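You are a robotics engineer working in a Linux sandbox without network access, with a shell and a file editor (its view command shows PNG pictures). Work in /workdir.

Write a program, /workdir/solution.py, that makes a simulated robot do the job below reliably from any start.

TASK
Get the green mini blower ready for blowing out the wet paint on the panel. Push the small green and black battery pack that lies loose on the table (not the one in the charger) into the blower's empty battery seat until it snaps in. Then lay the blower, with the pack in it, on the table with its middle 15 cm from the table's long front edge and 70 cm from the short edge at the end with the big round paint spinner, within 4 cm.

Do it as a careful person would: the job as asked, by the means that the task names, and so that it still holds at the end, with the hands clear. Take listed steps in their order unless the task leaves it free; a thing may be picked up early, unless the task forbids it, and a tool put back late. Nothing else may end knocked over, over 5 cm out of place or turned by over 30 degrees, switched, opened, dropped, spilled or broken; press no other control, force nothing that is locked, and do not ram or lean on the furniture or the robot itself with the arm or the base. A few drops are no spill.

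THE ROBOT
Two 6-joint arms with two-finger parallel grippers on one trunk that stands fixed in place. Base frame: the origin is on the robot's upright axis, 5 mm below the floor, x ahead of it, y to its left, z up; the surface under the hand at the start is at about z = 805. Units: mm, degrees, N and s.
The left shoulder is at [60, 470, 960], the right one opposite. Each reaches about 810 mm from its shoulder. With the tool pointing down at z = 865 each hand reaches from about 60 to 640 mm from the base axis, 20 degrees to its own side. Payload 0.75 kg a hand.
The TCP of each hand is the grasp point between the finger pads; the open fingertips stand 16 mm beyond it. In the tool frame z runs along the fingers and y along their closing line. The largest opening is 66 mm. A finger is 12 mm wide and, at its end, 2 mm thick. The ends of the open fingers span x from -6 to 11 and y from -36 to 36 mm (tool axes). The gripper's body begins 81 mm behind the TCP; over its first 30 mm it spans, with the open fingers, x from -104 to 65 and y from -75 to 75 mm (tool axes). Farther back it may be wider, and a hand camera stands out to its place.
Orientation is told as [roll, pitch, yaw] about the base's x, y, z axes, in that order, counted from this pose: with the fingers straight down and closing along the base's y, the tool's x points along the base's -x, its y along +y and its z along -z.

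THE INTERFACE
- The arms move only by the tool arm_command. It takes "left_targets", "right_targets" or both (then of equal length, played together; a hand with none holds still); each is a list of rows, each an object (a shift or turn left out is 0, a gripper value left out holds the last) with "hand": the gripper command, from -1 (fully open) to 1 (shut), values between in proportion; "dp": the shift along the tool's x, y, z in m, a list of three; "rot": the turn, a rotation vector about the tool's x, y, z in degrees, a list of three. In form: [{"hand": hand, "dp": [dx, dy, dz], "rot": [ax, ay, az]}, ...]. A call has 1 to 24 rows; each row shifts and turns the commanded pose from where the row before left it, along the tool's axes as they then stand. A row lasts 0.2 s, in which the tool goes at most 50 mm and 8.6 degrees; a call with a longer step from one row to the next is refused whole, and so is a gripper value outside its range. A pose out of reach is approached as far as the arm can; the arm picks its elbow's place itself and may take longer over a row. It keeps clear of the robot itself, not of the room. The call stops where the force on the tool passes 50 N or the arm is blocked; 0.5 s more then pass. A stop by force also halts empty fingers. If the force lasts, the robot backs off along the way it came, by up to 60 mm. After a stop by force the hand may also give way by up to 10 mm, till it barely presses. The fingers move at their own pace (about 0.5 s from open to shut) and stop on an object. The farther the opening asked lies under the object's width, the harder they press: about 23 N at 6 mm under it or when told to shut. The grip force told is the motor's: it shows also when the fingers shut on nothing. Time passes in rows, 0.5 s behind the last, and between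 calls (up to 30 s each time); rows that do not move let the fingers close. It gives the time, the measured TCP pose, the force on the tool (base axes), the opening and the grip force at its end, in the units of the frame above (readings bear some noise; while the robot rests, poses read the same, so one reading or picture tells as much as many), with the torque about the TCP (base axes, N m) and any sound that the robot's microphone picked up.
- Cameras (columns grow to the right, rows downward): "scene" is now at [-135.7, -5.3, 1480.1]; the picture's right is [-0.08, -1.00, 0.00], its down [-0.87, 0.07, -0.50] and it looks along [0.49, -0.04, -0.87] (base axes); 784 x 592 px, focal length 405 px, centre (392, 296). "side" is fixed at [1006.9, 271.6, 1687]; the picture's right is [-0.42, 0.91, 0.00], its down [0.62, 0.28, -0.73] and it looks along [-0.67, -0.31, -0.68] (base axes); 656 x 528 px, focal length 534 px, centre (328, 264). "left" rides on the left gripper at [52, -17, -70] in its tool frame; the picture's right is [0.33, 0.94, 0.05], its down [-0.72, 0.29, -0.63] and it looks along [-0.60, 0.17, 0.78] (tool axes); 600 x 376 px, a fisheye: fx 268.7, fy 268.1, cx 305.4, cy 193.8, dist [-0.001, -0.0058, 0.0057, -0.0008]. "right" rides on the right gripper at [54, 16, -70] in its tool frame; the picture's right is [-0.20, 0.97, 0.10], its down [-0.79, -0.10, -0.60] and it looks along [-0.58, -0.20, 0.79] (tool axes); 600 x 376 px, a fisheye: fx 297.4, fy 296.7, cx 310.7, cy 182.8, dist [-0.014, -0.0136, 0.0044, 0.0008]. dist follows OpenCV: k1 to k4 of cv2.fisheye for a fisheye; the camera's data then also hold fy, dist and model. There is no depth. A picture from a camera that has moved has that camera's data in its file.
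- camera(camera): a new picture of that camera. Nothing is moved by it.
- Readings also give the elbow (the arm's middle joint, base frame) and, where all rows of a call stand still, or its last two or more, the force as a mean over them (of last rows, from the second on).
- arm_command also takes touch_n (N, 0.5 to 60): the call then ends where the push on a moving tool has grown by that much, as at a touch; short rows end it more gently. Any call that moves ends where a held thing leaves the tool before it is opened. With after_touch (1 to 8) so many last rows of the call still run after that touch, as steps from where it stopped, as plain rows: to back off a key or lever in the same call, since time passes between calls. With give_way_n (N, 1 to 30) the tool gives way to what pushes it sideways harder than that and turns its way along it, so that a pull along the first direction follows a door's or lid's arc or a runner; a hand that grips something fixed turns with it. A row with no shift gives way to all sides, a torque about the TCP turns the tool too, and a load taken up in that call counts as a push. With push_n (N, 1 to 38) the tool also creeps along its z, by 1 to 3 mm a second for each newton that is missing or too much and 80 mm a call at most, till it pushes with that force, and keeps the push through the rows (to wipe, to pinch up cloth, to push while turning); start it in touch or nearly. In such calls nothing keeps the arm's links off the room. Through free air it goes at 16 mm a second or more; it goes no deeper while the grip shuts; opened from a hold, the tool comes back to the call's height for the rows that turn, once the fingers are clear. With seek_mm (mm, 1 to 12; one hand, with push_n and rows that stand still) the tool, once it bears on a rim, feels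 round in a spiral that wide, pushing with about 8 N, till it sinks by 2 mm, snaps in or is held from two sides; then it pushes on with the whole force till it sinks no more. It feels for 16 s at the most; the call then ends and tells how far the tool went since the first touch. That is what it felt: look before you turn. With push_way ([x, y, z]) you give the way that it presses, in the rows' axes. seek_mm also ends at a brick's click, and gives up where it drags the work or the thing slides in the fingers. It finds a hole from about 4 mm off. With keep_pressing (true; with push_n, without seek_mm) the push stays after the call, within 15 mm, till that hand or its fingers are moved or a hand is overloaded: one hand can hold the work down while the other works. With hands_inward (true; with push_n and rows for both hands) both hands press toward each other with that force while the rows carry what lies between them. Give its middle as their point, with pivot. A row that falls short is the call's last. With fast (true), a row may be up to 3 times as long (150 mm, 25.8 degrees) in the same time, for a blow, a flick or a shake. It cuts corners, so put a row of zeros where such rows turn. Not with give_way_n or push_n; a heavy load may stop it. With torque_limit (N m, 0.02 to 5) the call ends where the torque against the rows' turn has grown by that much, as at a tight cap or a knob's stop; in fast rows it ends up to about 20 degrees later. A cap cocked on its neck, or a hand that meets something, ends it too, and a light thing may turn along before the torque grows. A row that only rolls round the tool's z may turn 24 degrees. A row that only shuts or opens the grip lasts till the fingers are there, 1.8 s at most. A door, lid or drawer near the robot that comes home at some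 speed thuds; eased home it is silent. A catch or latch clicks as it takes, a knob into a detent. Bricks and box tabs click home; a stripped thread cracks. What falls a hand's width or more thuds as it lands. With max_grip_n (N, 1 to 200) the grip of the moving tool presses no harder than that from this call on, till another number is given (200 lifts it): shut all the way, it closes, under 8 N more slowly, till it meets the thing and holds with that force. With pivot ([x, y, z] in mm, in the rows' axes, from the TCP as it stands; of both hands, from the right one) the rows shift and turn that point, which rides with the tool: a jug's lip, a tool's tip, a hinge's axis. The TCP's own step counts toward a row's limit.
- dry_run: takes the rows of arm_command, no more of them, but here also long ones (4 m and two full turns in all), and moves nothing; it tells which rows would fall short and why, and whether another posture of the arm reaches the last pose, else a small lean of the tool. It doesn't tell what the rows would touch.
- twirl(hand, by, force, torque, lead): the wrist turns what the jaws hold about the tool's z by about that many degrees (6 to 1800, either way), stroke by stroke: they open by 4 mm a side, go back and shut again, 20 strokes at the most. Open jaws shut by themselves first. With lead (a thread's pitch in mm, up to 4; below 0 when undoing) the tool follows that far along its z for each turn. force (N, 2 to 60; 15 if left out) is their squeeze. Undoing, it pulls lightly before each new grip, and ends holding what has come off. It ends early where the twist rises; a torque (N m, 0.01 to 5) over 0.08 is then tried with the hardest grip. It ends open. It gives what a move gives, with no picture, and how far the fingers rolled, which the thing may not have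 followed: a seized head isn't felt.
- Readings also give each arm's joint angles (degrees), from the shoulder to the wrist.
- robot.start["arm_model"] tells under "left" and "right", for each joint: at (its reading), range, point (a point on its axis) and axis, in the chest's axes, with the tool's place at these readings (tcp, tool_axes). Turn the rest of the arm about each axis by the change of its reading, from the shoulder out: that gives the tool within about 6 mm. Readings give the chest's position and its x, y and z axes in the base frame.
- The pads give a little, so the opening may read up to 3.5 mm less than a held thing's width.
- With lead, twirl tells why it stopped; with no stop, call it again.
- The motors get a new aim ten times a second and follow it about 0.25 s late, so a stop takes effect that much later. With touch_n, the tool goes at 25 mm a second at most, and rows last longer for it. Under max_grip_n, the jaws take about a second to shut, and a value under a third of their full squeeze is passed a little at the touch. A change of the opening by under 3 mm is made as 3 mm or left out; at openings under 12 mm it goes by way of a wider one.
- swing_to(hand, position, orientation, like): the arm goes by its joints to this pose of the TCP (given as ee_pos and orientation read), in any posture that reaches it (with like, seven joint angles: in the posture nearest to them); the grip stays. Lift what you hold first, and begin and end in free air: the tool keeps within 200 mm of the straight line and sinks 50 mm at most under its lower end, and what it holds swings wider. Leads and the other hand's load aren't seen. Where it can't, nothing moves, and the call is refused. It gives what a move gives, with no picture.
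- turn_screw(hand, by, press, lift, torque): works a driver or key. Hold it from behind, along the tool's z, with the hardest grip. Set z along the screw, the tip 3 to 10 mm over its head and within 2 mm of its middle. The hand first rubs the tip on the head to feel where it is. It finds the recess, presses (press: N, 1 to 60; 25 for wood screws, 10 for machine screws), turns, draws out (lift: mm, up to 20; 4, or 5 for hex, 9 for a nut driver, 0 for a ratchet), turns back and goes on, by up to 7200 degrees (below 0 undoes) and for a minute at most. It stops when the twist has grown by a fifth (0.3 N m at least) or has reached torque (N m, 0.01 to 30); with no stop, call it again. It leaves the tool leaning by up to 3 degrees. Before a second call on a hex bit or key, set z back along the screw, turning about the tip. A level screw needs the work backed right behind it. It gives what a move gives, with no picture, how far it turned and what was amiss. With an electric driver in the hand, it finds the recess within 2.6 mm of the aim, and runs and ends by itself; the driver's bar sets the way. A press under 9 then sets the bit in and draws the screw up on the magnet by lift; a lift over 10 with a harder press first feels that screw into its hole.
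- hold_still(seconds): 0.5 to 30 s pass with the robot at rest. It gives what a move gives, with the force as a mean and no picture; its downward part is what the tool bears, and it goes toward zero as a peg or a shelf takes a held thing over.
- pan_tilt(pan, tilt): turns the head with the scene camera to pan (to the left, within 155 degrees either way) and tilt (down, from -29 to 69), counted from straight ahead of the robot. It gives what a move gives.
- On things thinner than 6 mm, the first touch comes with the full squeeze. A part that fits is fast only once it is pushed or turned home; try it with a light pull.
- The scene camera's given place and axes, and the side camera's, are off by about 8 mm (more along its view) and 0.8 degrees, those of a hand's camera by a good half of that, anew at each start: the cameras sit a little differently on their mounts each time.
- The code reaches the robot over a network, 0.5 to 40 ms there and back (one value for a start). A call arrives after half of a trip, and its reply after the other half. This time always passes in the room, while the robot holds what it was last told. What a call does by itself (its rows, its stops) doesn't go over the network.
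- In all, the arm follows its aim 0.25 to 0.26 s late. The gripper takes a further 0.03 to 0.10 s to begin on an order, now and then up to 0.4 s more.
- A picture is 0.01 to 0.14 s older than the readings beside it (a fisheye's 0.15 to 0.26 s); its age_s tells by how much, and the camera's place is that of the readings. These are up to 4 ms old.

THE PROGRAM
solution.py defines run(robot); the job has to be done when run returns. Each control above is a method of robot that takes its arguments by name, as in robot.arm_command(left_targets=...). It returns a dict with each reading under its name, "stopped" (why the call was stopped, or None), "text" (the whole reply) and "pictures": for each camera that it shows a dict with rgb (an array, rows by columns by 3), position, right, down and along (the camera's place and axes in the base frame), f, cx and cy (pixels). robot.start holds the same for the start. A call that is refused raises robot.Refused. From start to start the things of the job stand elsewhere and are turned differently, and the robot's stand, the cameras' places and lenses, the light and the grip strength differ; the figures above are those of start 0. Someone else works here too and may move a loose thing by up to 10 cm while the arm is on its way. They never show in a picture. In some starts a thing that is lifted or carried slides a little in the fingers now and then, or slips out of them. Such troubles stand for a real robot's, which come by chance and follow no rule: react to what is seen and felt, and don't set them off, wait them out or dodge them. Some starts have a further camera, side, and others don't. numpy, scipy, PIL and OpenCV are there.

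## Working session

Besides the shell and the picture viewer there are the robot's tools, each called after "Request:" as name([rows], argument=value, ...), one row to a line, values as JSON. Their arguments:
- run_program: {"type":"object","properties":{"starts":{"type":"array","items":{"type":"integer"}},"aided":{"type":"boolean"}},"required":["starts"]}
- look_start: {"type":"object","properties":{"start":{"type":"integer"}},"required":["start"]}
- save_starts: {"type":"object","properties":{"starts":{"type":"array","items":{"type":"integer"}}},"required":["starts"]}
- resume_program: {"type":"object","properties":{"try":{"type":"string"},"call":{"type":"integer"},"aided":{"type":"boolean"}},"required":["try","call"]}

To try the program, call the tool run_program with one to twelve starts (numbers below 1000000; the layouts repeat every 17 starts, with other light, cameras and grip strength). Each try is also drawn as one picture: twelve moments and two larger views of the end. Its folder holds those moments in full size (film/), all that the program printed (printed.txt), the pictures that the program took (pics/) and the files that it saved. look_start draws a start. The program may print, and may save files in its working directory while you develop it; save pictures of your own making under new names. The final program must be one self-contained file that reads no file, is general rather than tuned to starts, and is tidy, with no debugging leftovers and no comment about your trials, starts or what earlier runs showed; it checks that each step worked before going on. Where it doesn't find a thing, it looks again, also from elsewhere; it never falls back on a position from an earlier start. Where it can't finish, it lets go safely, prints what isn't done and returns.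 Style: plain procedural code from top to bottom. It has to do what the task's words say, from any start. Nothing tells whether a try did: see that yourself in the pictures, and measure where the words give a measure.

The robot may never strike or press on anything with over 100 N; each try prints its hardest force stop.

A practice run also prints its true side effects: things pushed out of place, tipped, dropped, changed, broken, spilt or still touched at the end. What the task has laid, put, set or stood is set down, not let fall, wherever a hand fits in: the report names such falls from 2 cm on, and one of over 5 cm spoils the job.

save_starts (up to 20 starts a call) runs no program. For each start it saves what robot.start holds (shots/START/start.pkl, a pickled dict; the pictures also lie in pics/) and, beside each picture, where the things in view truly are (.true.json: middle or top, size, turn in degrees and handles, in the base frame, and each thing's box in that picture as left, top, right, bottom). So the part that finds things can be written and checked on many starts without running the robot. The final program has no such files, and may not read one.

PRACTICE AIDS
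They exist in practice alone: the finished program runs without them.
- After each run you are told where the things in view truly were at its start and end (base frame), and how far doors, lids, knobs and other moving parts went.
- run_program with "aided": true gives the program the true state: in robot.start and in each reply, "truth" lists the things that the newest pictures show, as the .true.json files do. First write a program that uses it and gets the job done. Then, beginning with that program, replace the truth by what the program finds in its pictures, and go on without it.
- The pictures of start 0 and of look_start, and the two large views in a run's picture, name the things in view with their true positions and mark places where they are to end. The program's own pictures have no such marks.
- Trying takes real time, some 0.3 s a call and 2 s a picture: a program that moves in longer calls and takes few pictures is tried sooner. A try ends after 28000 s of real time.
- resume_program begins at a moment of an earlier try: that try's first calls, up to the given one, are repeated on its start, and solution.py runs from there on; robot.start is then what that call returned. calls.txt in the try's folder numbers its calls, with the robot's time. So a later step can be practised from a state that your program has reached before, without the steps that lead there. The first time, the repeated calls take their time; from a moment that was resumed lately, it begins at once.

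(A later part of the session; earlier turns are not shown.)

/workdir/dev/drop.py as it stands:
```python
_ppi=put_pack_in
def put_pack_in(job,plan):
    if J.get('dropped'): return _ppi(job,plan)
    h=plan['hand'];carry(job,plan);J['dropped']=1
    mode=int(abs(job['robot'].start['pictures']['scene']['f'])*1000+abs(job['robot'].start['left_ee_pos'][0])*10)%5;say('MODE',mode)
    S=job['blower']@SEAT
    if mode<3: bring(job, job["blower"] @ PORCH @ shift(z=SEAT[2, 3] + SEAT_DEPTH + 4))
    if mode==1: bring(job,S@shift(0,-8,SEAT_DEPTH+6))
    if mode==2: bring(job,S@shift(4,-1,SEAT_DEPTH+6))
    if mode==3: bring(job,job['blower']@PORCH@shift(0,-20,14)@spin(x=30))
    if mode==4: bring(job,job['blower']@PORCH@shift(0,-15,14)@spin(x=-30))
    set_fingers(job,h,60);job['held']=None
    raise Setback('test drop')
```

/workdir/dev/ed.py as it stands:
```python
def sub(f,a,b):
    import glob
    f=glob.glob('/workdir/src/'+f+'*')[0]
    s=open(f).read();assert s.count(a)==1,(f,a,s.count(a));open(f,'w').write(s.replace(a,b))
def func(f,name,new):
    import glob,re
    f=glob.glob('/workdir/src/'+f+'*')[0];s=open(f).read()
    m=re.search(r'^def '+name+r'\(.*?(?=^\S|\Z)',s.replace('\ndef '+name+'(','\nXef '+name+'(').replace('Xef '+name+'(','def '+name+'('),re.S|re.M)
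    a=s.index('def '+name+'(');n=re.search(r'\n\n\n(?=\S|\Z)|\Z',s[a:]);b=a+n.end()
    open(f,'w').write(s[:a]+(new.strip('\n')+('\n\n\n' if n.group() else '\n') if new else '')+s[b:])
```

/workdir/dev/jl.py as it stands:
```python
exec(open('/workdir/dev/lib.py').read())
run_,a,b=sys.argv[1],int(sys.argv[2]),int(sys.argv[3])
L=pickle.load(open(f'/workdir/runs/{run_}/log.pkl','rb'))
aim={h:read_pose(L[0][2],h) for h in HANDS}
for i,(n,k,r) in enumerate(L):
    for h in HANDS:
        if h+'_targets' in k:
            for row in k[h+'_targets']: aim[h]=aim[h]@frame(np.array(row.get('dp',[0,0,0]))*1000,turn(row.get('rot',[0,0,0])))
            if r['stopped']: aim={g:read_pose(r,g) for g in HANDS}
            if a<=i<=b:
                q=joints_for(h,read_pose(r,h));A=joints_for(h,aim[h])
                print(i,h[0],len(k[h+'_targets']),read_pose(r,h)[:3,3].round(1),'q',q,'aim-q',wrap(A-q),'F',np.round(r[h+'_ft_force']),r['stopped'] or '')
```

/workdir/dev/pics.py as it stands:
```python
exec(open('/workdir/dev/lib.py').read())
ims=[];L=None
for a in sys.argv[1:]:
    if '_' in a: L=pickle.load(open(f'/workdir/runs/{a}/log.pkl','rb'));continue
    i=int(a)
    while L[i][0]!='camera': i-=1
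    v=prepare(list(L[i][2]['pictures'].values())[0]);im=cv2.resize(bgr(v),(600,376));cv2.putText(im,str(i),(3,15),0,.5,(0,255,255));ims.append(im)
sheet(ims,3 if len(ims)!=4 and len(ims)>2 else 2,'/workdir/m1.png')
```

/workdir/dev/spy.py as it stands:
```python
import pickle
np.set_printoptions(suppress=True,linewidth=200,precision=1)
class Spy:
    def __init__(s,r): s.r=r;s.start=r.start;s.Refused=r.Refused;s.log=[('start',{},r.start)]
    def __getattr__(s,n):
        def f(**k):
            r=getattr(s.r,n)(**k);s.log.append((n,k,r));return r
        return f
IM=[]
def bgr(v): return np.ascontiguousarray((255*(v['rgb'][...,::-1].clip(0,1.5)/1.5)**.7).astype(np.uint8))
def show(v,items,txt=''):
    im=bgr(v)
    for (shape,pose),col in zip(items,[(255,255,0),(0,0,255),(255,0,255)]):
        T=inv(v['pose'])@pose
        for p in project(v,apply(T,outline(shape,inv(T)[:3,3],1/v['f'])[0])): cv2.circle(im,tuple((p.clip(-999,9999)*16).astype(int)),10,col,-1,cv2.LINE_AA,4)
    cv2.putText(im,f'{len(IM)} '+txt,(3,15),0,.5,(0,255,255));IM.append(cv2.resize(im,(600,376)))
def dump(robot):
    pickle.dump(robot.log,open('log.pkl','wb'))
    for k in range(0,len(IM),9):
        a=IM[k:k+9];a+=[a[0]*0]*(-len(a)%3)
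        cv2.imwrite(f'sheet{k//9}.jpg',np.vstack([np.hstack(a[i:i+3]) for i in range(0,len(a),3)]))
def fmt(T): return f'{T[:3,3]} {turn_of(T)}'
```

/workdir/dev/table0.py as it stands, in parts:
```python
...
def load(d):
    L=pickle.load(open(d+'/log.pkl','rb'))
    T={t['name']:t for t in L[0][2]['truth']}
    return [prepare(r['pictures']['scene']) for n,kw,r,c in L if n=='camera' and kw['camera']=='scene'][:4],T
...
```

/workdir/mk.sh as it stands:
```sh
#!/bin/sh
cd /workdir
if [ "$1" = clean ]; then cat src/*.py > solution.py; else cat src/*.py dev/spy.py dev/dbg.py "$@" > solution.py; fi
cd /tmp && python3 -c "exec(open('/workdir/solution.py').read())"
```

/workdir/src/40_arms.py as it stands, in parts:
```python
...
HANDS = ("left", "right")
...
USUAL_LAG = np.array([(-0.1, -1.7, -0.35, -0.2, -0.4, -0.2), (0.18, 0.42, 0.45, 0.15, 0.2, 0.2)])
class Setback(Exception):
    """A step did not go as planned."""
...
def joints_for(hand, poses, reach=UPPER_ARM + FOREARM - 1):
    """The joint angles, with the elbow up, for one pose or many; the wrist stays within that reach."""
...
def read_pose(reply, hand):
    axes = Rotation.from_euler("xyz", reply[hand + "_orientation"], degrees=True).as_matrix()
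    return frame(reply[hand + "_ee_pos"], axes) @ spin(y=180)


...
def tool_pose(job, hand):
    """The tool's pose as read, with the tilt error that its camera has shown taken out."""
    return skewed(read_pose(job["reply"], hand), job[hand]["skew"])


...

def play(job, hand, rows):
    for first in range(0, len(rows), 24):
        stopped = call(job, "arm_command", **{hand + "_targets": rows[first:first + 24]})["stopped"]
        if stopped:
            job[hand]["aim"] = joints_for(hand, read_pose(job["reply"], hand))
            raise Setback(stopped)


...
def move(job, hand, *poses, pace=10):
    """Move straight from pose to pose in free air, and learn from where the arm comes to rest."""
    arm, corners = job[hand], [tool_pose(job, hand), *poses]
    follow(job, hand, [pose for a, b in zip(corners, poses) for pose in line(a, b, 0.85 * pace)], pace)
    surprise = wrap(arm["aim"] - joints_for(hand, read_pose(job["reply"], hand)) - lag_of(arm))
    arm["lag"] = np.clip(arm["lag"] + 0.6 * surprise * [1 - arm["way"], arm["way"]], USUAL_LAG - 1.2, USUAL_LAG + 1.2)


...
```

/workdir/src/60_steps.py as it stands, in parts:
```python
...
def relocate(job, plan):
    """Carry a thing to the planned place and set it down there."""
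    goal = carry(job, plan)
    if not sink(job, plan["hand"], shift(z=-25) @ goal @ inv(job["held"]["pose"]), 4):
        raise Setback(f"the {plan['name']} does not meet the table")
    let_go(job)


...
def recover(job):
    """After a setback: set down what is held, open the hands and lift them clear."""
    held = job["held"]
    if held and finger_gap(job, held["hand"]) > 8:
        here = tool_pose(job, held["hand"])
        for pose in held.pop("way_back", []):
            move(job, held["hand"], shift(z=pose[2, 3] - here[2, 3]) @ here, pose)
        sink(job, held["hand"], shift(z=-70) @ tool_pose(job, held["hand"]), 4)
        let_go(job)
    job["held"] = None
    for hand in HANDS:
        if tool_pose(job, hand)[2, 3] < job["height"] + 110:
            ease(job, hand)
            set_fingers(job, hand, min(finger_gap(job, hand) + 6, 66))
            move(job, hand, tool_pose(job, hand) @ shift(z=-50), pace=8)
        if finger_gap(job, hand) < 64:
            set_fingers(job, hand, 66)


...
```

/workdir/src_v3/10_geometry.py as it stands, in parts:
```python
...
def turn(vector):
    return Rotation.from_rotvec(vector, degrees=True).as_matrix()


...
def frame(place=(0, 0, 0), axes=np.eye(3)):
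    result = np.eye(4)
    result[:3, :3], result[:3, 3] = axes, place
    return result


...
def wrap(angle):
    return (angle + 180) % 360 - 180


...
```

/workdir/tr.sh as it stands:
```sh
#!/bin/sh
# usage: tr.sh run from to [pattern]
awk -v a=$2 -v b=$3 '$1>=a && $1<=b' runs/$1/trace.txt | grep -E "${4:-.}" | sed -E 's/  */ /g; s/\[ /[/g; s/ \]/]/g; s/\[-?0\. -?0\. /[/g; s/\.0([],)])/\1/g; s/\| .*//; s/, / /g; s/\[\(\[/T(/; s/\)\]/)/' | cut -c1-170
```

```bash
cd /workdir && cat > dev/lagfit.py <<'E'
exec(open('/workdir/dev/lib.py').read())
import os
if not os.path.exists('data/lag.pk'):
  S=[]
  for run_ in sorted(glob.glob('runs/02[1348]_*')+glob.glob('runs/016_*')):
    L=pickle.load(open(f'{run_}/log.pkl','rb'))[:330]
    aim={h:read_pose(L[0][2],h) for h in HANDS};out={h:[] for h in HANDS}
    for i,(n,k,r) in enumerate(L[:-1]):
        for h in HANDS:
            if h+'_targets' in k:
                A=[joints_for(h,aim[h])];mx=0
                for row in k[h+'_targets']:
                    aim[h]=aim[h]@frame(np.array(row.get('dp',[0,0,0]))*1000,turn(row.get('rot',[0,0,0])))
                    if 'dp' in row: A.append(joints_for(h,aim[h]));last=norm(row['dp'])*1000
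                if r['stopped']:
                    aim={g:read_pose(r,g) for g in HANDS}
                    for g in HANDS: out[g].append(('stop',))
                    continue
                if L[i+1][0]=='camera' and L[i+1][1]['camera']==h and len(A)>1:
                    q=joints_for(h,read_pose(r,h));p=[l[2] for l in L[:i] if h+'_ee_pos' in l[2]][-1];q0=joints_for(h,read_pose(p,h))
                    d=A[-1]-A[max(len(A)-3,0)];dq=q-q0
                    way=np.where((abs(dq)>0.15)&(np.sign(d)==np.sign(dq))&(abs(d)>.1),np.sign(dq),0)
                    out[h].append(('travel' if last>10.2 else 'move',wrap(A[-1]-q),way,q,abs(dq)))
    S+=list(out.values())
  pickle.dump(S,open('data/lag.pk','wb'))
S=pickle.load(open('data/lag.pk','rb'))
def ev(gc,gs,gt,gf,decay,U=USUAL_LAG):
    E=[]
    for s in S:
        lag=U.copy();off=np.zeros(6);first=False
        for e in s:
            if e[0]=='stop': off*=0;continue
            _,d,way,q,dq=e
            if e[0]=='travel': lag=(lag+U)/2;off*=decay
            sur=(d-off-np.where(way>0,lag[1],lag[0]))*(way!=0)
            if e[0]=='travel': off+=gt*sur;first=True;continue
            E.append(np.where((way!=0)&(not first),sur,np.nan));off+=(gf if first else gc)*sur;lag=np.clip(lag+(min(gs,1-gf) if first else gs)*sur*[way<0,way>0],U-1.2,U+1.2);first=False
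    E=abs(np.array(E));return np.nanmean(E,0),np.nanpercentile(E,95,axis=0)
for p in [(0,0,0,0,1),(0,.6,0,0,1),(.2,.4,0,.2,1),(.3,.3,0,.3,1),(.3,.3,0,.3,.5),(.4,.2,0,.4,1),(.2,.3,0,.6,1),(.2,.3,.3,.5,1),(.2,.4,.5,.2,1),(.3,.3,.3,.3,1),(0,.6,.6,0,1),(.1,.5,.3,.1,1)]: print(p,*ev(*p))
E
python3 dev/lagfit.py
```

```text
(0, 0, 0, 0, 1) [0.1  0.29 0.29 0.33 0.26 0.26] [0.26 0.74 0.73 0.88 0.65 0.72]
(0, 0.6, 0, 0, 1) [0.09 0.19 0.24 0.24 0.24 0.23] [0.23 0.54 0.63 0.64 0.58 0.61]
(0.2, 0.4, 0, 0.2, 1) [0.08 0.18 0.23 0.23 0.23 0.22] [0.23 0.51 0.61 0.63 0.56 0.59]
(0.3, 0.3, 0, 0.3, 1) [0.08 0.18 0.23 0.23 0.23 0.22] [0.22 0.51 0.61 0.61 0.56 0.59]
(0.3, 0.3, 0, 0.3, 0.5) [0.08 0.19 0.23 0.23 0.23 0.22] [0.23 0.51 0.62 0.63 0.56 0.59]
(0.4, 0.2, 0, 0.4, 1) [0.09 0.18 0.23 0.23 0.23 0.22] [0.23 0.5  0.6  0.59 0.58 0.58]
(0.2, 0.3, 0, 0.6, 1) [0.08 0.18 0.23 0.23 0.23 0.22] [0.22 0.49 0.61 0.6  0.56 0.56]
(0.2, 0.3, 0.3, 0.5, 1) [0.08 0.18 0.23 0.23 0.23 0.22] [0.22 0.5  0.6  0.59 0.56 0.57]
(0.2, 0.4, 0.5, 0.2, 1) [0.08 0.18 0.23 0.23 0.23 0.22] [0.23 0.51 0.61 0.6  0.56 0.58]
(0.3, 0.3, 0.3, 0.3, 1) [0.08 0.18 0.23 0.23 0.23 0.22] [0.22 0.5  0.61 0.61 0.56 0.58]
(0, 0.6, 0.6, 0, 1) [0.09 0.19 0.23 0.24 0.24 0.23] [0.23 0.52 0.61 0.63 0.59 0.61]
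(0.1, 0.5, 0.3, 0.1, 1) [0.09 0.19 0.23 0.23 0.23 0.22] [0.23 0.52 0.6  0.63 0.57 0.59]
```

```bash
cd /workdir && for r in runs/021_* runs/024_* runs/028_*; do grep -h -B1 'let_go' $r/trace.txt | grep sink | sed -E 's/.*F \[[^,]*,[^,]*, ([^]]*)\] short (.*)/\1\/\2/' | tr '\n' ' '; echo -n '| '; done; echo; python3 dev/jl.py 021_start21 154 160 | sed -E 's/  */ /g'; ./tr.sh 028_start47 93 400 'TAKE|SETB|HEARD|MODE| seat |sink|press|let_go|straigh' | cut -c1-160
```

```text
11.1/27.2 | 14.2/24.6 2.0/34.6 | 16.6/25.2 9.0/25.8 | 15.2/22.6 2.7/24.0 | 15.6/25.5 9.4/25.1 | 9.0/25.5 7.7/22.9 9.5/23.1 7.7/26.5 9.3/25.8 | 9.1/24.8 15.7/24.6 | 10.6/20.1 6.9/28.4 | 5.3/41.3 6.5/41.4 | 10.6/25.8 11.6/25.4 13.6/21.9 | 12.5/22.5 6.6/17.9 | 8.8/30.6 -1.4/26.1 7.7/26.6 | 7.7/27.7 7.6/22.0 | 21.0/63.9 5.8/25.7 | 9.6/27.6 13.0/25.7 | 10.7/25.1 3.6/32.9 | 18.5/24.8 | 9.2/24.2 6.9/26.9 | 4.1/24.1 13.6/27.5 10.8/40.3 11.0/28.4 12.9/46.5 15.6/55.5 15.7/23.0 | 6.9/18.8 8.7/24.3 4.6/33.8 14.5/24.7 8.8/59.6 10.0/23.3 7.7/26.5 | 11.3/27.2 10.8/21.9 10.2/27.5 13.3/60.6 16.0/22.7 | 5.4/23.6 4.1/24.0 21.1/24.4 | 16.7/29.8 12.0/27.1 7.0/38.9 9.0/28.5 | 11.0/19.7 10.9/28.9 13.8/18.8 3.7/28.9 | 8.6/33.0 14.3/26.2 17.7/29.5 8.3/34.5 11.7/22.9 7.6/33.9 | 4.4/36.4 8.3/28.5 2.6/69.4 | 
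154 r 11 [342.6 108.5 892.9] q [64. 55.54 47.34 -0.16 47.32 -4.23] aim-q [ 0.18 -0.4 0.6 0.07 -0.78 0.06] F [-12. -27. -3.] 
156 r 1 [342.9 109.1 890.4] q [64. 55.78 47.41 -0.15 46.91 -4.24] aim-q [ 0.17 -0.35 0.7 -0.1 -0.43 0.11] F [-4. -9. 2.] 
157 r 1 [343.3 109.8 890. ] q [63.99 55.94 47.23 -0.13 46.83 -4.25] aim-q [ 0.18 -0.42 1.15 -0.09 -0.76 0.13] F [-3. -5. 3.] 
158 r 1 [343.5 110.2 890.1] q [63.98 55.92 47.32 -0.11 46.56 -4.26] aim-q [ 0.19 -0.77 1.32 -0.09 -0.9 0.16] F [0. 0. 2.] 
159 r 1 [343.1 110.3 891.5] q [64.03 55.94 46.92 -0.16 47.13 -4.2 ] aim-q [ 0.11 -0.79 0.89 -0.06 -0.99 0.06] F [-12. -26. -3.] 
160 r 3 [343.1 110.3 891.7] q [64.05 55.93 46.91 -0.24 47.16 -4.04] aim-q [ 0.09 -0.78 0.91 0.02 -1.02 -0.09] F [-11. -23. -2.] 
93 MODE 2
98 !! SETBACK next_step test drop
108 seat votes 682/1212 [2. -2.4 9.] [-12. 0. 0.] TRUE mid [-2. -3. 12.] tilt 39
108 press_on_top
121 sink True tips-seat [0.6 1.3 56.] z 888.0 F [6.5 5.8 15.4] short 22.2
134 !! SETBACK press_on_top stopped in row 5 (right hand): the force on the tool passed its limit at 50 N (the readings are from after the stop); the commanded 
144 seat votes 279/803 [2. 0. 0.] [-8. 0. 0.] TRUE mid [-3. -2. 12.] tilt 38
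144 press_on_top
159 sink True tips-seat [1.9 2.6 57.2] z 889.2 F [1.9 2.5 12.1] short 23.4
183 seat votes 299/811 [2. 0. 0.] [-8. 0. 0.] TRUE mid [-2. -3. 12.] tilt 38
183 straighten
183 TAKE blower right width 41 lean 8 roll 0 cost 0.0 [356.4 -93.4 805.6] [19.7] -> [356.4 -93.4 805.6] [19.7]
202 !! SETBACK home_in the right hand does not come to rest at the blower
211 seat votes 643/1073 [2. -1.6 9.] [-8. 0. 0.] TRUE mid [-2. -2. 12.] tilt 39
211 straighten
211 TAKE blower right width 41 lean 8 roll 0 cost 0.0 [359.4 -90.5 805.6] [20.7] -> [359.4 -90.5 805.6] [20.7]
221 !! SETBACK take the fingers missed the blower
232 seat votes 556/1134 [2. -2.4 9.] [-12. 0. 0.] TRUE mid [1. -3. 12.] tilt 50
232 straighten
232 TAKE blower right width 41 lean 12 roll -0 cost 0.0 [369.7 -89.4 806.3] [24.1] -> [369.7 -89.4 806.3] [24.1]
242 !! SETBACK take the fingers missed the blower
252 seat votes -1/1 None TRUE mid [4. -58. -20.] tilt 88
259 TAKE pack right width 40 lean -43 roll 0 cost 3.9 [438.1 -157.7 813.2] [85.2 -27.1 -28.4] -> [394.1 -261.3 805.2] [178.8]
288 sink True tips-seat [-75. -89.8 21.8] z 843.0 F [4.9 -2.7 12] short 27.1
288 let_go
301 seat votes -5/5 None TRUE mid [-74. -96. -8.] tilt 0
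309 seat votes -46/46 None TRUE mid [-74. -96. -8.] tilt 0
309 TAKE pack right width 41 lean 0 roll 0 cost 4.9 [392.1 -254.6 806.4] [178.] -> [409.9 -164.3 805.5] [41.5]
343 sink False tips-seat [-0.5 -1.6 55.6] z 887.1 F [2.6 2.5 5.7] short 2.6
347 sink False tips-seat [-0.1 -0.5 51.3] z 882.8 F [1.3 2.5 7.3] short 3.3
356 sink False tips-seat [1. -0.5 35.7] z 867.1 F [-3.5 -3.9 7.7] short 6.8
357 HEARD snap
358 let_go
371 seat votes 451/463 [0.] [4. 0. 0.] TRUE mid [0. -1. 0.] tilt 1
371 TAKE blower left width 18 lean -0 roll 20 cost 7.1 [363.1 -98.4 804.3] [43.8] -> [388. 155.4 805.7] [89.1]
```

```bash
cd /workdir && python3 - <<'E'
exec(open('dev/ed.py').read())
sub('40','''            job[hand]["aim"] = joints_for(hand, read_pose(job["reply"], hand))
            raise Setback(stopped)''','''            for side in HANDS:
                job[side]["aim"] = joints_for(side, read_pose(job["reply"], side))
            raise Setback(stopped)''')
sub('40','''def play(job, hand, rows):
''','''def play(job, hand, rows):
    """Send the rows; after a stop, both arms are aimed where they stand."""
''')
sub('40','''    arm["lag"] = np.clip(arm["lag"] + 0.6 * surprise * [1 - arm["way"], arm["way"]], USUAL_LAG - 1.2, USUAL_LAG + 1.2)''',
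'''    arm["aim"] = arm["aim"] - 0.35 * surprise
    arm["lag"] = np.clip(arm["lag"] + 0.35 * surprise * [1 - arm["way"], arm["way"]], USUAL_LAG - 1, USUAL_LAG + 1)''')
sub('60','inv(job["held"]["pose"]), 4):','inv(job["held"]["pose"]), 5):')
sub('60','tool_pose(job, held["hand"]), 4)','tool_pose(job, held["hand"]), 7)')
E
./mk.sh dev/drop.py; awk 'length>120{print FILENAME": "FNR": "length}' src/*.py
```

```text
src/48_plan.py: 38: 121
src/50_look.py: 22: 121
src/50_look.py: 37: 121
src/50_look.py: 132: 121
src/50_look.py: 141: 126
src/50_look.py: 176: 127
```

Request:
run_program(starts=[50,51,52,53,54,55], aided=true)

```text
start 50: the program ran to its end; ended at 972 s after 574 calls; force stops 2, the hardest at 67 N; side effects: none; picture: runs/029_start50/film.png
truly, at the start (base frame, mm): mini blower middle [410.0, 83.0, 832.0], turned -103.0 degrees; pouring table front top [386.0, 42.0, 802.0], turned -87.0 degrees; bottle cap middle [441.0, 525.0, 984.0], turned -2.0 degrees; battery pack middle [415.0, -141.0, 823.0], turned -108.0 degrees; blower impeller middle [420.0, 112.0, 857.0], turned to -0.0 degrees (shut 0.0, open 360.0); blower switch middle [458.0, 99.0, 856.0], turned to 8.0 degrees (shut 8.0, open -8.0); washing-up liquid bottle middle [441.0, 525.0, 896.0], turned -2.0 degrees
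truly, at the end (base frame, mm): mini blower middle [402.0, 265.0, 832.0], turned -155.0 degrees; pouring table front top [386.0, 42.0, 802.0], turned -87.0 degrees; bottle cap middle [441.0, 525.0, 984.0], turned -2.0 degrees; washing-up liquid bottle middle [441.0, 525.0, 896.0], turned -2.0 degrees; battery pack middle [420.0, 317.0, 831.0], turned -155.0 degrees; blower impeller middle [432.0, 274.0, 857.0], turned to -0.0 degrees (shut 0.0, open 360.0)
truly, parts that move: blower impeller turns from 0 (shut) to 360 (open) degrees: -0 at the start, -0 to -0 on the way, -0 at the end; blower switch turns from 8 (shut) to -8 (open) degrees: 8 at the start, 8 to 8 on the way, 8 at the end; spinner speed dial turns from 0 (shut) to 180 (open) degrees: 0 at the start, 0 to 0 on the way, 0 at the end
Setback: test drop
Setback: stopped in row 4 (right hand): the force on the tool passed its limit at 67 N (the readings are from after the stop); the commanded pose is now the measured one
Setback: the pack is no longer where it was
Setback: the pack is no longer where it was
Setback: the pack is no longer where it was
Setback: the pack is no longer where it was
Setback: the pack is no longer where it was
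Setback: stopped in row 6 (right hand): the force on the tool passed its limit at 50 N (the readings are from after the stop); the commanded pose is now the measured one
Setback: the pack is no longer where it was
Setback: the pack has slid too far down to be pushed in
The pack is snapped in and the blower lies on its place.

start 51: the program ran to its end; ended at 551 s after 354 calls; force stops 0; side effects: none; picture: runs/029_start51/film.png
truly, at the start (base frame, mm): mini blower middle [357.0, -77.0, 835.0], turned 133.0 degrees; pouring table front top [369.0, -52.0, 805.0], turned -86.0 degrees; blower impeller middle [375.0, -102.0, 860.0], turned to -0.0 degrees (shut 0.0, open 360.0); battery pack middle [403.0, -230.0, 826.0], turned -60.0 degrees; blower switch middle [344.0, -126.0, 859.0], turned to 8.0 degrees (shut 8.0, open -8.0); crimson paint pot middle [627.0, -363.0, 829.0], turned -26.0 degrees; crimson paint lid middle [627.0, -363.0, 810.0], turned -26.0 degrees; bottle cap middle [569.0, 365.0, 982.0], turned -114.0 degrees; white paint cup middle [621.0, -519.0, 855.0], turned -86.0 degrees; pouring medium bottle middle [569.0, 365.0, 896.0], turned -114.0 degrees; thin white paint pot middle [724.0, -354.0, 830.0], turned 44.0 degrees; thin white paint lid middle [724.0, -354.0, 810.0], turned 44.0 degrees; wet painted panel middle [740.0, 25.0, 822.0], turned -103.0 degrees; mixing cup middle [744.0, -452.0, 847.0], turned -103.0 degrees; magenta paint pot middle [787.0, -335.0, 831.0], turned -152.0 degrees
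truly, at the end (base frame, mm): mini blower middle [374.0, 179.0, 835.0], turned -4.0 degrees; pouring table front top [369.0, -52.0, 805.0], turned -86.0 degrees; blower switch middle [351.0, 224.0, 859.0], turned to 8.0 degrees (shut 8.0, open -8.0); bottle cap middle [569.0, 365.0, 982.0], turned -114.0 degrees; blower impeller middle [344.0, 185.0, 860.0], turned to 0.0 degrees (shut 0.0, open 360.0)
truly, parts that move: blower impeller turns from 0 (shut) to 360 (open) degrees: -0 at the start, -0 to -0 on the way, 0 at the end; blower switch turns from 8 (shut) to -8 (open) degrees: 8 at the start, 8 to 8 on the way, 8 at the end
Setback: stopped in row 5 (right hand): the held thing left the tool; the commanded pose is now the measured one
Setback: test drop
Setback: the blower is no longer where it was
The pack is snapped in and the blower lies on its place.

start 52: the program ran to its end; ended at 487 s after 322 calls; force stops 0; side effects: none; picture: runs/029_start52/film.png
truly, at the start (base frame, mm): mini blower middle [534.0, 27.0, 837.0], turned -43.0 degrees; pouring table front top [497.0, -52.0, 806.0], turned -95.0 degrees; blower impeller middle [514.0, 51.0, 862.0], turned to -0.0 degrees (shut 0.0, open 360.0); battery pack middle [506.0, -223.0, 827.0], turned -82.0 degrees; blower switch middle [544.0, 77.0, 861.0], turned to 8.0 degrees (shut 8.0, open -8.0); bottle cap middle [633.0, 294.0, 989.0], turned 59.0 degrees
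truly, at the end (base frame, mm): mini blower middle [538.0, 170.0, 837.0], turned 85.0 degrees; pouring table front top [497.0, -52.0, 806.0], turned -95.0 degrees
truly, parts that move: blower impeller turns from 0 (shut) to 360 (open) degrees: -0 at the start, -0 to -0 on the way, 0 at the end; blower switch turns from 8 (shut) to -8 (open) degrees: 8 at the start, 8 to 8 on the way, 8 at the end; spinner speed dial turns from 0 (shut) to 180 (open) degrees: 0 at the start, 0 to 0 on the way, 0 at the end
Setback: test drop
Setback: the pack has shifted in the fingers
The pack is snapped in and the blower lies on its place.

start 53: the program ran to its end; ended at 1296 s after 970 calls; force stops 8, the hardest at 50 N; side effects: none; picture: runs/029_start53/film.png
truly, at the start (base frame, mm): mini blower middle [282.0, 44.0, 837.0], turned -134.0 degrees; pouring table front top [325.0, -62.0, 807.0], turned -89.0 degrees; blower impeller middle [306.0, 63.0, 862.0], turned to -0.0 degrees (shut 0.0, open 360.0); blower switch middle [332.0, 32.0, 861.0], turned to 8.0 degrees (shut 8.0, open -8.0); battery pack middle [338.0, -256.0, 828.0], turned -107.0 degrees; bottle cap middle [687.0, 270.0, 989.0], turned -89.0 degrees; washing-up liquid bottle middle [687.0, 270.0, 901.0], turned -89.0 degrees
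truly, at the end (base frame, mm): mini blower middle [375.0, 13.0, 837.0], turned 27.0 degrees; pouring table front top [325.0, -62.0, 807.0], turned -89.0 degrees
truly, parts that move: blower impeller turns from 0 (shut) to 360 (open) degrees: -0 at the start, -0.1 to -0 on the way, -0 at the end; blower switch turns from 8 (shut) to -8 (open) degrees: 8 at the start, 8 to 8 on the way, 8 at the end
n row 3 (right hand): the held thing left the tool; the commanded pose is now the measured one
Setback: stopped in row 2 (right hand): the force on the tool passed its limit at 50 N (the readings are from after the stop); the commanded pose is now the measured one
Setback: stopped in row 2 (right hand): the force on the tool passed its limit at 50 N (the readings are from after the stop); the commanded pose is now the measured one
Setback: stopped in row 3 (right hand): the held thing left the tool; the commanded pose is now the measured one
Setback: stopped in row 2 (right hand): the force on the tool passed its limit at 50 N (the readings are from after the stop); the commanded pose is now the measured one
Setback: stopped in row 2 (right hand): the force on the tool passed its limit at 50 N (the readings are from after the stop); the commanded pose is now the measured one
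Setback: stopped in row 3 (right hand): the held thing left the tool; the commanded pose is now the measured one
Setback: stopped in row 2 (right hand): the force on the tool passed its limit at 50 N (the readings are from after the stop); the commanded pose is now the measured one
Setback: stopped in row 1 (right hand): the held thing left the tool; the commanded pose is now the measured one
Setback: stopped in row 3 (right hand): the held thing left the tool; the commanded pose is now the measured one
Setback: stopped in row 3 (right hand): the held thing left the tool; the commanded pose is now the measured one
Setback: stopped in row 3 (right hand): the held thing left the tool; the commanded pose is now the measured one
Setback: stopped in row 3 (right hand): the held thing left the tool; the commanded pose is now the measured one
Setback: stopped in row 2 (right hand): the force on the tool passed its limit at 50 N (the readings are from after the stop); the commanded pose is now the measured one
Setback: stopped in row 3 (right hand): the held thing left the tool; the commanded pose is now the measured one
Setback: stopped in row 2 (right hand): the force on the tool passed its limit at 50 N (the readings are from after the stop); the commanded pose is now the measured one
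Setback: stopped in row 3 (right hand): the held thing left the tool; the commanded pose is now the measured one
Setback: stopped in row 3 (right hand): the held thing left the tool; the commanded pose is now the measured one
Not done: the pack is not snapped in, and the blower has not been laid on its place.

start 54: the program ran to its end; ended at 1192 s after 671 calls; force stops 0; side effects: none; picture: runs/029_start54/film.png
truly, at the start (base frame, mm): mini blower middle [396.0, 56.0, 822.0], turned -172.0 degrees; pouring table front top [425.0, 7.0, 792.0], turned -84.0 degrees; battery pack middle [466.0, -174.0, 813.0], turned -68.0 degrees; blower switch middle [429.0, 17.0, 846.0], turned to 8.0 degrees (shut 8.0, open -8.0); blower impeller middle [427.0, 57.0, 847.0], turned to -0.0 degrees (shut 0.0, open 360.0); bottle cap middle [572.0, 448.0, 969.0], turned -105.0 degrees; pouring medium bottle middle [572.0, 448.0, 883.0], turned -105.0 degrees; crimson paint pot middle [691.0, -298.0, 816.0], turned -24.0 degrees; crimson paint lid middle [691.0, -298.0, 797.0], turned -24.0 degrees
truly, at the end (base frame, mm): mini blower middle [451.0, -314.0, 822.0], turned 59.0 degrees; pouring table front top [425.0, 7.0, 792.0], turned -84.0 degrees; blower switch middle [400.0, -314.0, 846.0], turned to 8.0 degrees (shut 8.0, open -8.0); blower impeller middle [432.0, -338.0, 847.0], turned to -0.9 degrees (shut 0.0, open 360.0); bottle cap middle [572.0, 448.0, 969.0], turned -105.0 degrees
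truly, parts that move: blower switch turns from 8 (shut) to -8 (open) degrees: 8 at the start, 8 to 8 on the way, 8 at the end; blower impeller turns from 0 (shut) to 360 (open) degrees: -0 at the start, -0.9 to 0.1 on the way, -0.9 at the end
Setback: test drop
Setback: the right hand does not come to rest at the blower
Setback: the fingers missed the blower
Setback: the fingers missed the blower
Setback: the fingers missed the blower
Setback: no safe way is found to move the blower or the pack
Setback: no safe way is found to move the blower or the pack
Setback: the fingers missed the blower
Setback: the fingers missed the blower
Setback: the fingers missed the blower
Setback: the fingers missed the blower
Setback: the pack is no longer where it was
Setback: the fingers missed the blower
Setback: the fingers missed the blower
Setback: the fingers missed the blower
Setback: the fingers missed the blower
Setback: the fingers missed the blower
Setback: the fingers missed the blower
Setback: the fingers missed the blower
Setback: the fingers missed the blower
Setback: the fingers missed the blower
Not done: the pack is not snapped in, and the blower has not been laid on its place.

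start 55: the program ran to its end; ended at 1748 s after 863 calls; force stops 0; side effects: none; picture: runs/029_start55/film.png
truly, at the start (base frame, mm): mini blower middle [347.0, -42.0, 837.0], turned 99.0 degrees; pouring table front top [346.0, -101.0, 807.0], turned -90.0 degrees; battery pack middle [364.0, -296.0, 828.0], turned -128.0 degrees; blower switch middle [308.0, -75.0, 861.0], turned to 8.0 degrees (shut 8.0, open -8.0); blower impeller middle [348.0, -73.0, 862.0], turned to -0.0 degrees (shut 0.0, open 360.0); crimson paint pot middle [577.0, -433.0, 831.0], turned -30.0 degrees; crimson paint lid middle [577.0, -433.0, 812.0], turned -30.0 degrees; thin white paint pot middle [674.0, -433.0, 832.0], turned 40.0 degrees; white paint cup middle [557.0, -588.0, 857.0], turned -90.0 degrees; thin white paint lid middle [674.0, -433.0, 812.0], turned 40.0 degrees; wet painted panel middle [676.0, -45.0, 824.0], turned -116.0 degrees
truly, at the end (base frame, mm): mini blower middle [377.0, 110.0, 837.0], turned 17.0 degrees; pouring table front top [346.0, -101.0, 807.0], turned -90.0 degrees
truly, parts that move: blower switch turns from 8 (shut) to -8 (open) degrees: 8 at the start, 8 to 8 on the way, 8 at the end; blower impeller turns from 0 (shut) to 360 (open) degrees: -0 at the start, -0 to -0 on the way, -0 at the end; kitchen scale tare button slides from 0 (shut) to 2 (open) mm: -0 at the start, -0 to -0 on the way, -0 at the end; dial turns from 0 (shut) to 355 (open) degrees: 0 at the start, 0 to 0 on the way, 0 at the end
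Setback: test drop
Setback: the loose pack is not to be seen
Setback: the loose pack is not to be seen
Setback: the loose pack is not to be seen
Setback: the loose pack is not to be seen
Setback: the loose pack is not to be seen
Setback: the loose pack is not to be seen
Setback: the loose pack is not to be seen
Setback: the loose pack is not to be seen
Setback: the loose pack is not to be seen
Setback: the loose pack is not to be seen
Setback: the loose pack is not to be seen
Setback: the loose pack is not to be seen
Setback: the loose pack is not to be seen
The pack is snapped in and the blower lies on its place.
```

```bash
cd /workdir && grep -h MODE runs/029_*/trace.txt | tr '\n' ' '; echo; for s in 50 53; do echo == $s; ./tr.sh 029_start$s 0 480 'TAKE|SETB|HEARD|MODE| seat |sink|press|let_go|straigh' | awk '/MODE/{p=1} p' | cut -c1-140 | head -34; done
```

```text
141 MODE 3 126 MODE 4 87 MODE 0 97 MODE 2 97 MODE 2 94 MODE 1 
== 50
141 MODE 3
144 !! SETBACK next_step test drop
154 seat votes 0/2 None TRUE mid [18. -71. -20.] tilt 88
160 TAKE pack right width 40 lean 0 roll -0 cost 14.6 [430.7 -122.1 838.5] [-53.8 171.7 0.] -> [434.2 -175. 840.2] [65.1 -167.8 -0.]
172 !! SETBACK home_in stopped in row 4 (right hand): the force on the tool passed its limit at 67 N (the readings are from after the stop);
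182 seat votes -27/29 None TRUE mid [18. -71. -20.] tilt 88
188 TAKE pack right width 40 lean 0 roll 0 cost 14.6 [430.2 -121.7 839.2] [-53.9 171.7 0.] -> [434.2 -175. 841.4] [65.1 -167.8 -0.]
191 !! SETBACK track the pack is no longer where it was
198 seat votes -1/1 None TRUE mid [18. -71. -20.] tilt 88
204 TAKE pack right width 40 lean 45 roll 0 cost 13.9 [430.1 -121.6 839.1] [-54. 171.6 0.] -> [393.6 -200.4 806.4] [-86.7 -17.4 18.]
218 !! SETBACK track the pack is no longer where it was
227 seat votes -1/1 None TRUE mid [18. -71. -20.] tilt 88
233 TAKE pack right width 16 lean 2 roll 0 cost 10.2 [441.8 -113.2 818.3] [104.6 34.1 -108.5] -> [443.9 -156.4 818.6] [87.2 52.8 -90.3]
235 !! SETBACK track the pack is no longer where it was
242 seat votes -26/26 None TRUE mid [18. -71. -20.] tilt 88
248 TAKE pack right width 16 lean 2 roll 0 cost 10.2 [442. -114.1 819.6] [105.1 33.7 -108.5] -> [443.9 -156.4 819.3] [87.2 52.8 -90.3]
250 !! SETBACK track the pack is no longer where it was
257 seat votes -1/1 None TRUE mid [18. -71. -20.] tilt 88
263 TAKE pack right width 40 lean 45 roll 0 cost 13.9 [430.4 -121.9 838.7] [-53.8 171.7 0.] -> [393.6 -200.4 806.4] [-86.7 -17.4 18.]
273 !! SETBACK track the pack is no longer where it was
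282 seat votes 1/1 None TRUE mid [18. -71. -20.] tilt 88
288 TAKE pack right width 40 lean 0 roll -0 cost 14.6 [430.3 -121.6 839.2] [-53.8 171.6 0.] -> [434.2 -175. 840.5] [65.1 -167.8 -0.]
302 !! SETBACK home_in stopped in row 6 (right hand): the force on the tool passed its limit at 50 N (the readings are from after the stop);
312 seat votes -32/32 None TRUE mid [18. -71. -20.] tilt 88
318 TAKE pack right width 40 lean 0 roll -0 cost 14.6 [430.5 -121.6 839.5] [54.1 -171.6 0.] -> [434.2 -175. 840.9] [65.1 -167.8 -0.]
321 !! SETBACK track the pack is no longer where it was
328 seat votes -1/1 None TRUE mid [18. -71. -20.] tilt 88
338 TAKE pack right width 40 lean -43 roll -0 cost 6.2 [419.7 -104.5 809.6] [84.9 27.1 28.2] -> [435.3 -175.7 798.9] [62.7]
364 sink True tips-seat [1.8 -126.9 14.5] z 831.1 F [-1.5 -0.7 10.6] short 33.5
364 let_go
379 seat votes -2/2 None TRUE mid [3. -131. -8.] tilt 0
387 seat votes -1/1 None TRUE mid [3. -131. -8.] tilt 0
387 TAKE pack right width 41 lean 0 roll 0 cost 2.1 [437.8 -185.2 801.5] [62.9] -> [403.1 -98.1 798.8] [22.2]
403 !! SETBACK put_pack_in the pack has slid too far down to be pushed in
== 53
97 MODE 2
102 !! SETBACK next_step test drop
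112 seat votes 685/1255 [2. -2.4 9.] [-12. 0. 0.] TRUE mid [-3. -3. 12.] tilt 38
112 press_on_top
126 sink True tips-seat [0.5 2.8 54.6] z 882.2 F [3.8 10.7 17.7] short 20.8
144 !! SETBACK press_on_top stopped in row 3 (right hand): the held thing left the tool; the commanded pose is now the measured one
154 seat votes 237/629 [-2. 0. 0.] [-4. 0. 0.] TRUE mid [-3. -2. 12.] tilt 38
154 press_on_top
168 sink True tips-seat [-0.3 3.5 55.3] z 882.7 F [1.1 6.5 11.4] short 21.5
169 !! SETBACK bear_down stopped in row 3 (right hand): the force on the tool passed its limit at 50 N (the readings are from after the stop
181 seat votes 582/902 [2. -0.8 9.] [-4. 0. 0.] TRUE mid [-3. -2. 12.] tilt 38
181 press_on_top
195 sink True tips-seat [0.6 2.7 55.2] z 882.7 F [1.2 2.8 10.7] short 21.4
208 !! SETBACK press_on_top stopped in row 3 (right hand): the held thing left the tool; the commanded pose is now the measured one
219 seat votes 685/1215 [2. -2.4 9.] [-12. 0. 0.] TRUE mid [-3. -2. 12.] tilt 38
219 press_on_top
233 sink True tips-seat [2.1 3.6 61.] z 888.5 F [-5.9 -6.5 15.4] short 27.2
247 !! SETBACK press_on_top stopped in row 3 (right hand): the held thing left the tool; the commanded pose is now the measured one
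257 seat votes 221/703 [-2. 0. 9.] [0.] TRUE mid [-2. 0. 12.] tilt 38
257 press_on_top
271 sink True tips-seat [-0.2 3.5 55.8] z 882.7 F [1.4 7.5 11] short 22.0
287 !! SETBACK press_on_top stopped in row 3 (right hand): the held thing left the tool; the commanded pose is now the measured one
297 seat votes 579/1047 [2. -1.6 9.] [-8. 0. 0.] TRUE mid [-3. -0. 12.] tilt 38
297 press_on_top
311 sink True tips-seat [0.2 2.6 55.1] z 882.5 F [4.6 9 15.4] short 21.3
325 !! SETBACK bear_down stopped in row 2 (right hand): the force on the tool passed its limit at 50 N (the readings are from after the stop
337 seat votes 649/1209 [2. -2.4 9.] [-12. 0. 0.] TRUE mid [-2. -1. 12.] tilt 38
337 press_on_top
351 sink True tips-seat [1.1 2.7 55.] z 882.8 F [1.1 4.9 8.6] short 21.2
365 !! SETBACK bear_down stopped in row 2 (right hand): the force on the tool passed its limit at 50 N (the readings are from after the stop
376 seat votes 272/816 [-2. -0.8 9.] [-4. 0. 0.] TRUE mid [-3. 1. 12.] tilt 38
376 press_on_top
390 sink True tips-seat [2. 3.1 55.4] z 882.5 F [7.8 13.9 13.6] short 21.6
404 !! SETBACK press_on_top stopped in row 3 (right hand): the held thing left the tool; the commanded pose is now the measured one
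```

```bash
cd /workdir && ./tr.sh 029_start50 144 192 'search|track' | cut -c1-150;  ./tr.sh 029_start55 94 140 'search|seat' | cut -c1-150; python3 dev/pics.py 029_start50 160 171 029_start53 112 125 029_start55 108 116
```

```text
152 search blower head 0.91 [384.5 -21.2 798.9] [21.] T(411 -15 832] 21 0) 
154 search blower hand 0.92 [379.1 -21.7 797.1] [-1.3 0.1 22.2] T(411 -15 832] 21 0) 
154 track right blower 0.93 [378.8 -18.7 798.4] [22.2] skew [0.5 1.8] T(411 -15 832] 21 0)
158 search pack head 0.95 [424.4 -107.5 806.1] [85.5 24.8 25.7] 
160 search blower hand 0.92 [378.1 -19.7 798.3] [0.2 0. 22.1] T(411 -15 832] 21 0) 
160 search pack hand 0.65 [430.7 -122.1 838.5] [-53.8 171.7 0.] T(431 -125 810] 34 88) 
162 track right pack 0.43 0.46 0.48 0.43 0.45 0.57 0.44 0.44 0.45 0.44 0.34 0.46 0.37 0.46 0.38 0.46 0.43 0.58 0.41 0.28 0.32 0.30 0.45 0.51 0.42 0.22
164 track right pack 0.57 0.37 0.37 0.38 0.43 0.73 0.64 0.30 0.30 0.26 0.02 [433.7 -128.8 796.4] [-54.6 171.5 0.] skew [0.3 1.7] T(431 -125 810] 34 88
166 track right pack 0.08 0.14 0.13 0.14 0.72 0.71 0.40 0.11 0.01 0.36 0.14 0.14 [421. -113.9 778.3] [-55. 171.3 0.] skew [0.3 1.7] T(431 -125 810] 34
168 track right pack 0.75 0.13 0.14 0.13 0.76 0.46 0.76 [428.3 -121.2 789.4] [-54.7 171.4 0.] skew [0.3 1.7] T(431 -125 810] 34 88)
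171 track right pack 0.72 0.14 0.16 0.16 0.72 0.72 0.72 0.14 0.02 0.05 0.15 [428.9 -120.7 788.6] [-54.6 171.5 0.] skew [0.3 1.7] T(431 -125 810] 34 88
180 search blower head 0.91 [384.8 -21.2 798.4] [21.] T(411 -15 832] 21 0) 
182 search blower hand 0.92 [378.4 -18.9 799.4] [-0.2 0.2 22.6] T(411 -15 832] 21 0) 
182 track right blower 0.94 [378.8 -18.4 799.6] [22.6] skew [0.5 1.5] T(411 -15 832] 21 0)
186 search pack head 0.95 [423.5 -107.3 807.3] [85.4 24.9 25.8] 
188 search blower hand 0.90 [378.7 -20.1 798.4] [-0.3 -0.3 22.] T(411 -15 832] 21 0) 
188 search pack hand 0.66 [430.2 -121.7 839.2] [-53.9 171.7 0.] T(431 -125 810] 34 88) 
191 !! SETBACK track the pack is no longer where it was
106 search blower head 0.84 [333.7 -159.1 806.3] [12.7] T(365 -157 837] 12 0) 
108 search blower hand 0.87 [332.6 -159.3 805.3] [-0.3 -0.6 16.] T(365 -157 837] 12 0) 
108 seat votes 275/667 None TRUE mid [1. -5. 0.] tilt 0
113 search pack head 0.37 [340.6 -212.6 805.8] [158.6] T(338 -208 836] 5 0) 
115 search blower hand 0.86 [330.3 -160. 805.9] [-0.2 -0.1 15.8] T(365 -157 837] 12 0) 
115 search pack hand 0.00 None T(338 -208 836] 5 0) 
117 search blower hand 0.87 [329.1 -157.5 806.4] [0.5 0.7 16.2] T(365 -157 837] 12 0) 
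117 search pack hand 0.00 None T(338 -208 836] 5 0) 
120 search blower hand 0.84 [329.2 -158.9 805.9] [-1.3 0.1 16.2] T(365 -157 837] 12 0) 
120 search pack hand 0.50 [343.6 -203.7 805.4] [-163.7] T(338 -208 836] 5 0) 
123 search blower hand 0.88 [333.1 -157. 805.4] [1.5 -0. 15.9] T(365 -157 837] 12 0) 
123 search pack hand 0.81 [353.6 -210.4 826.8] [123.4 6.7 -127.8] T(338 -208 836] 5 0) 
```

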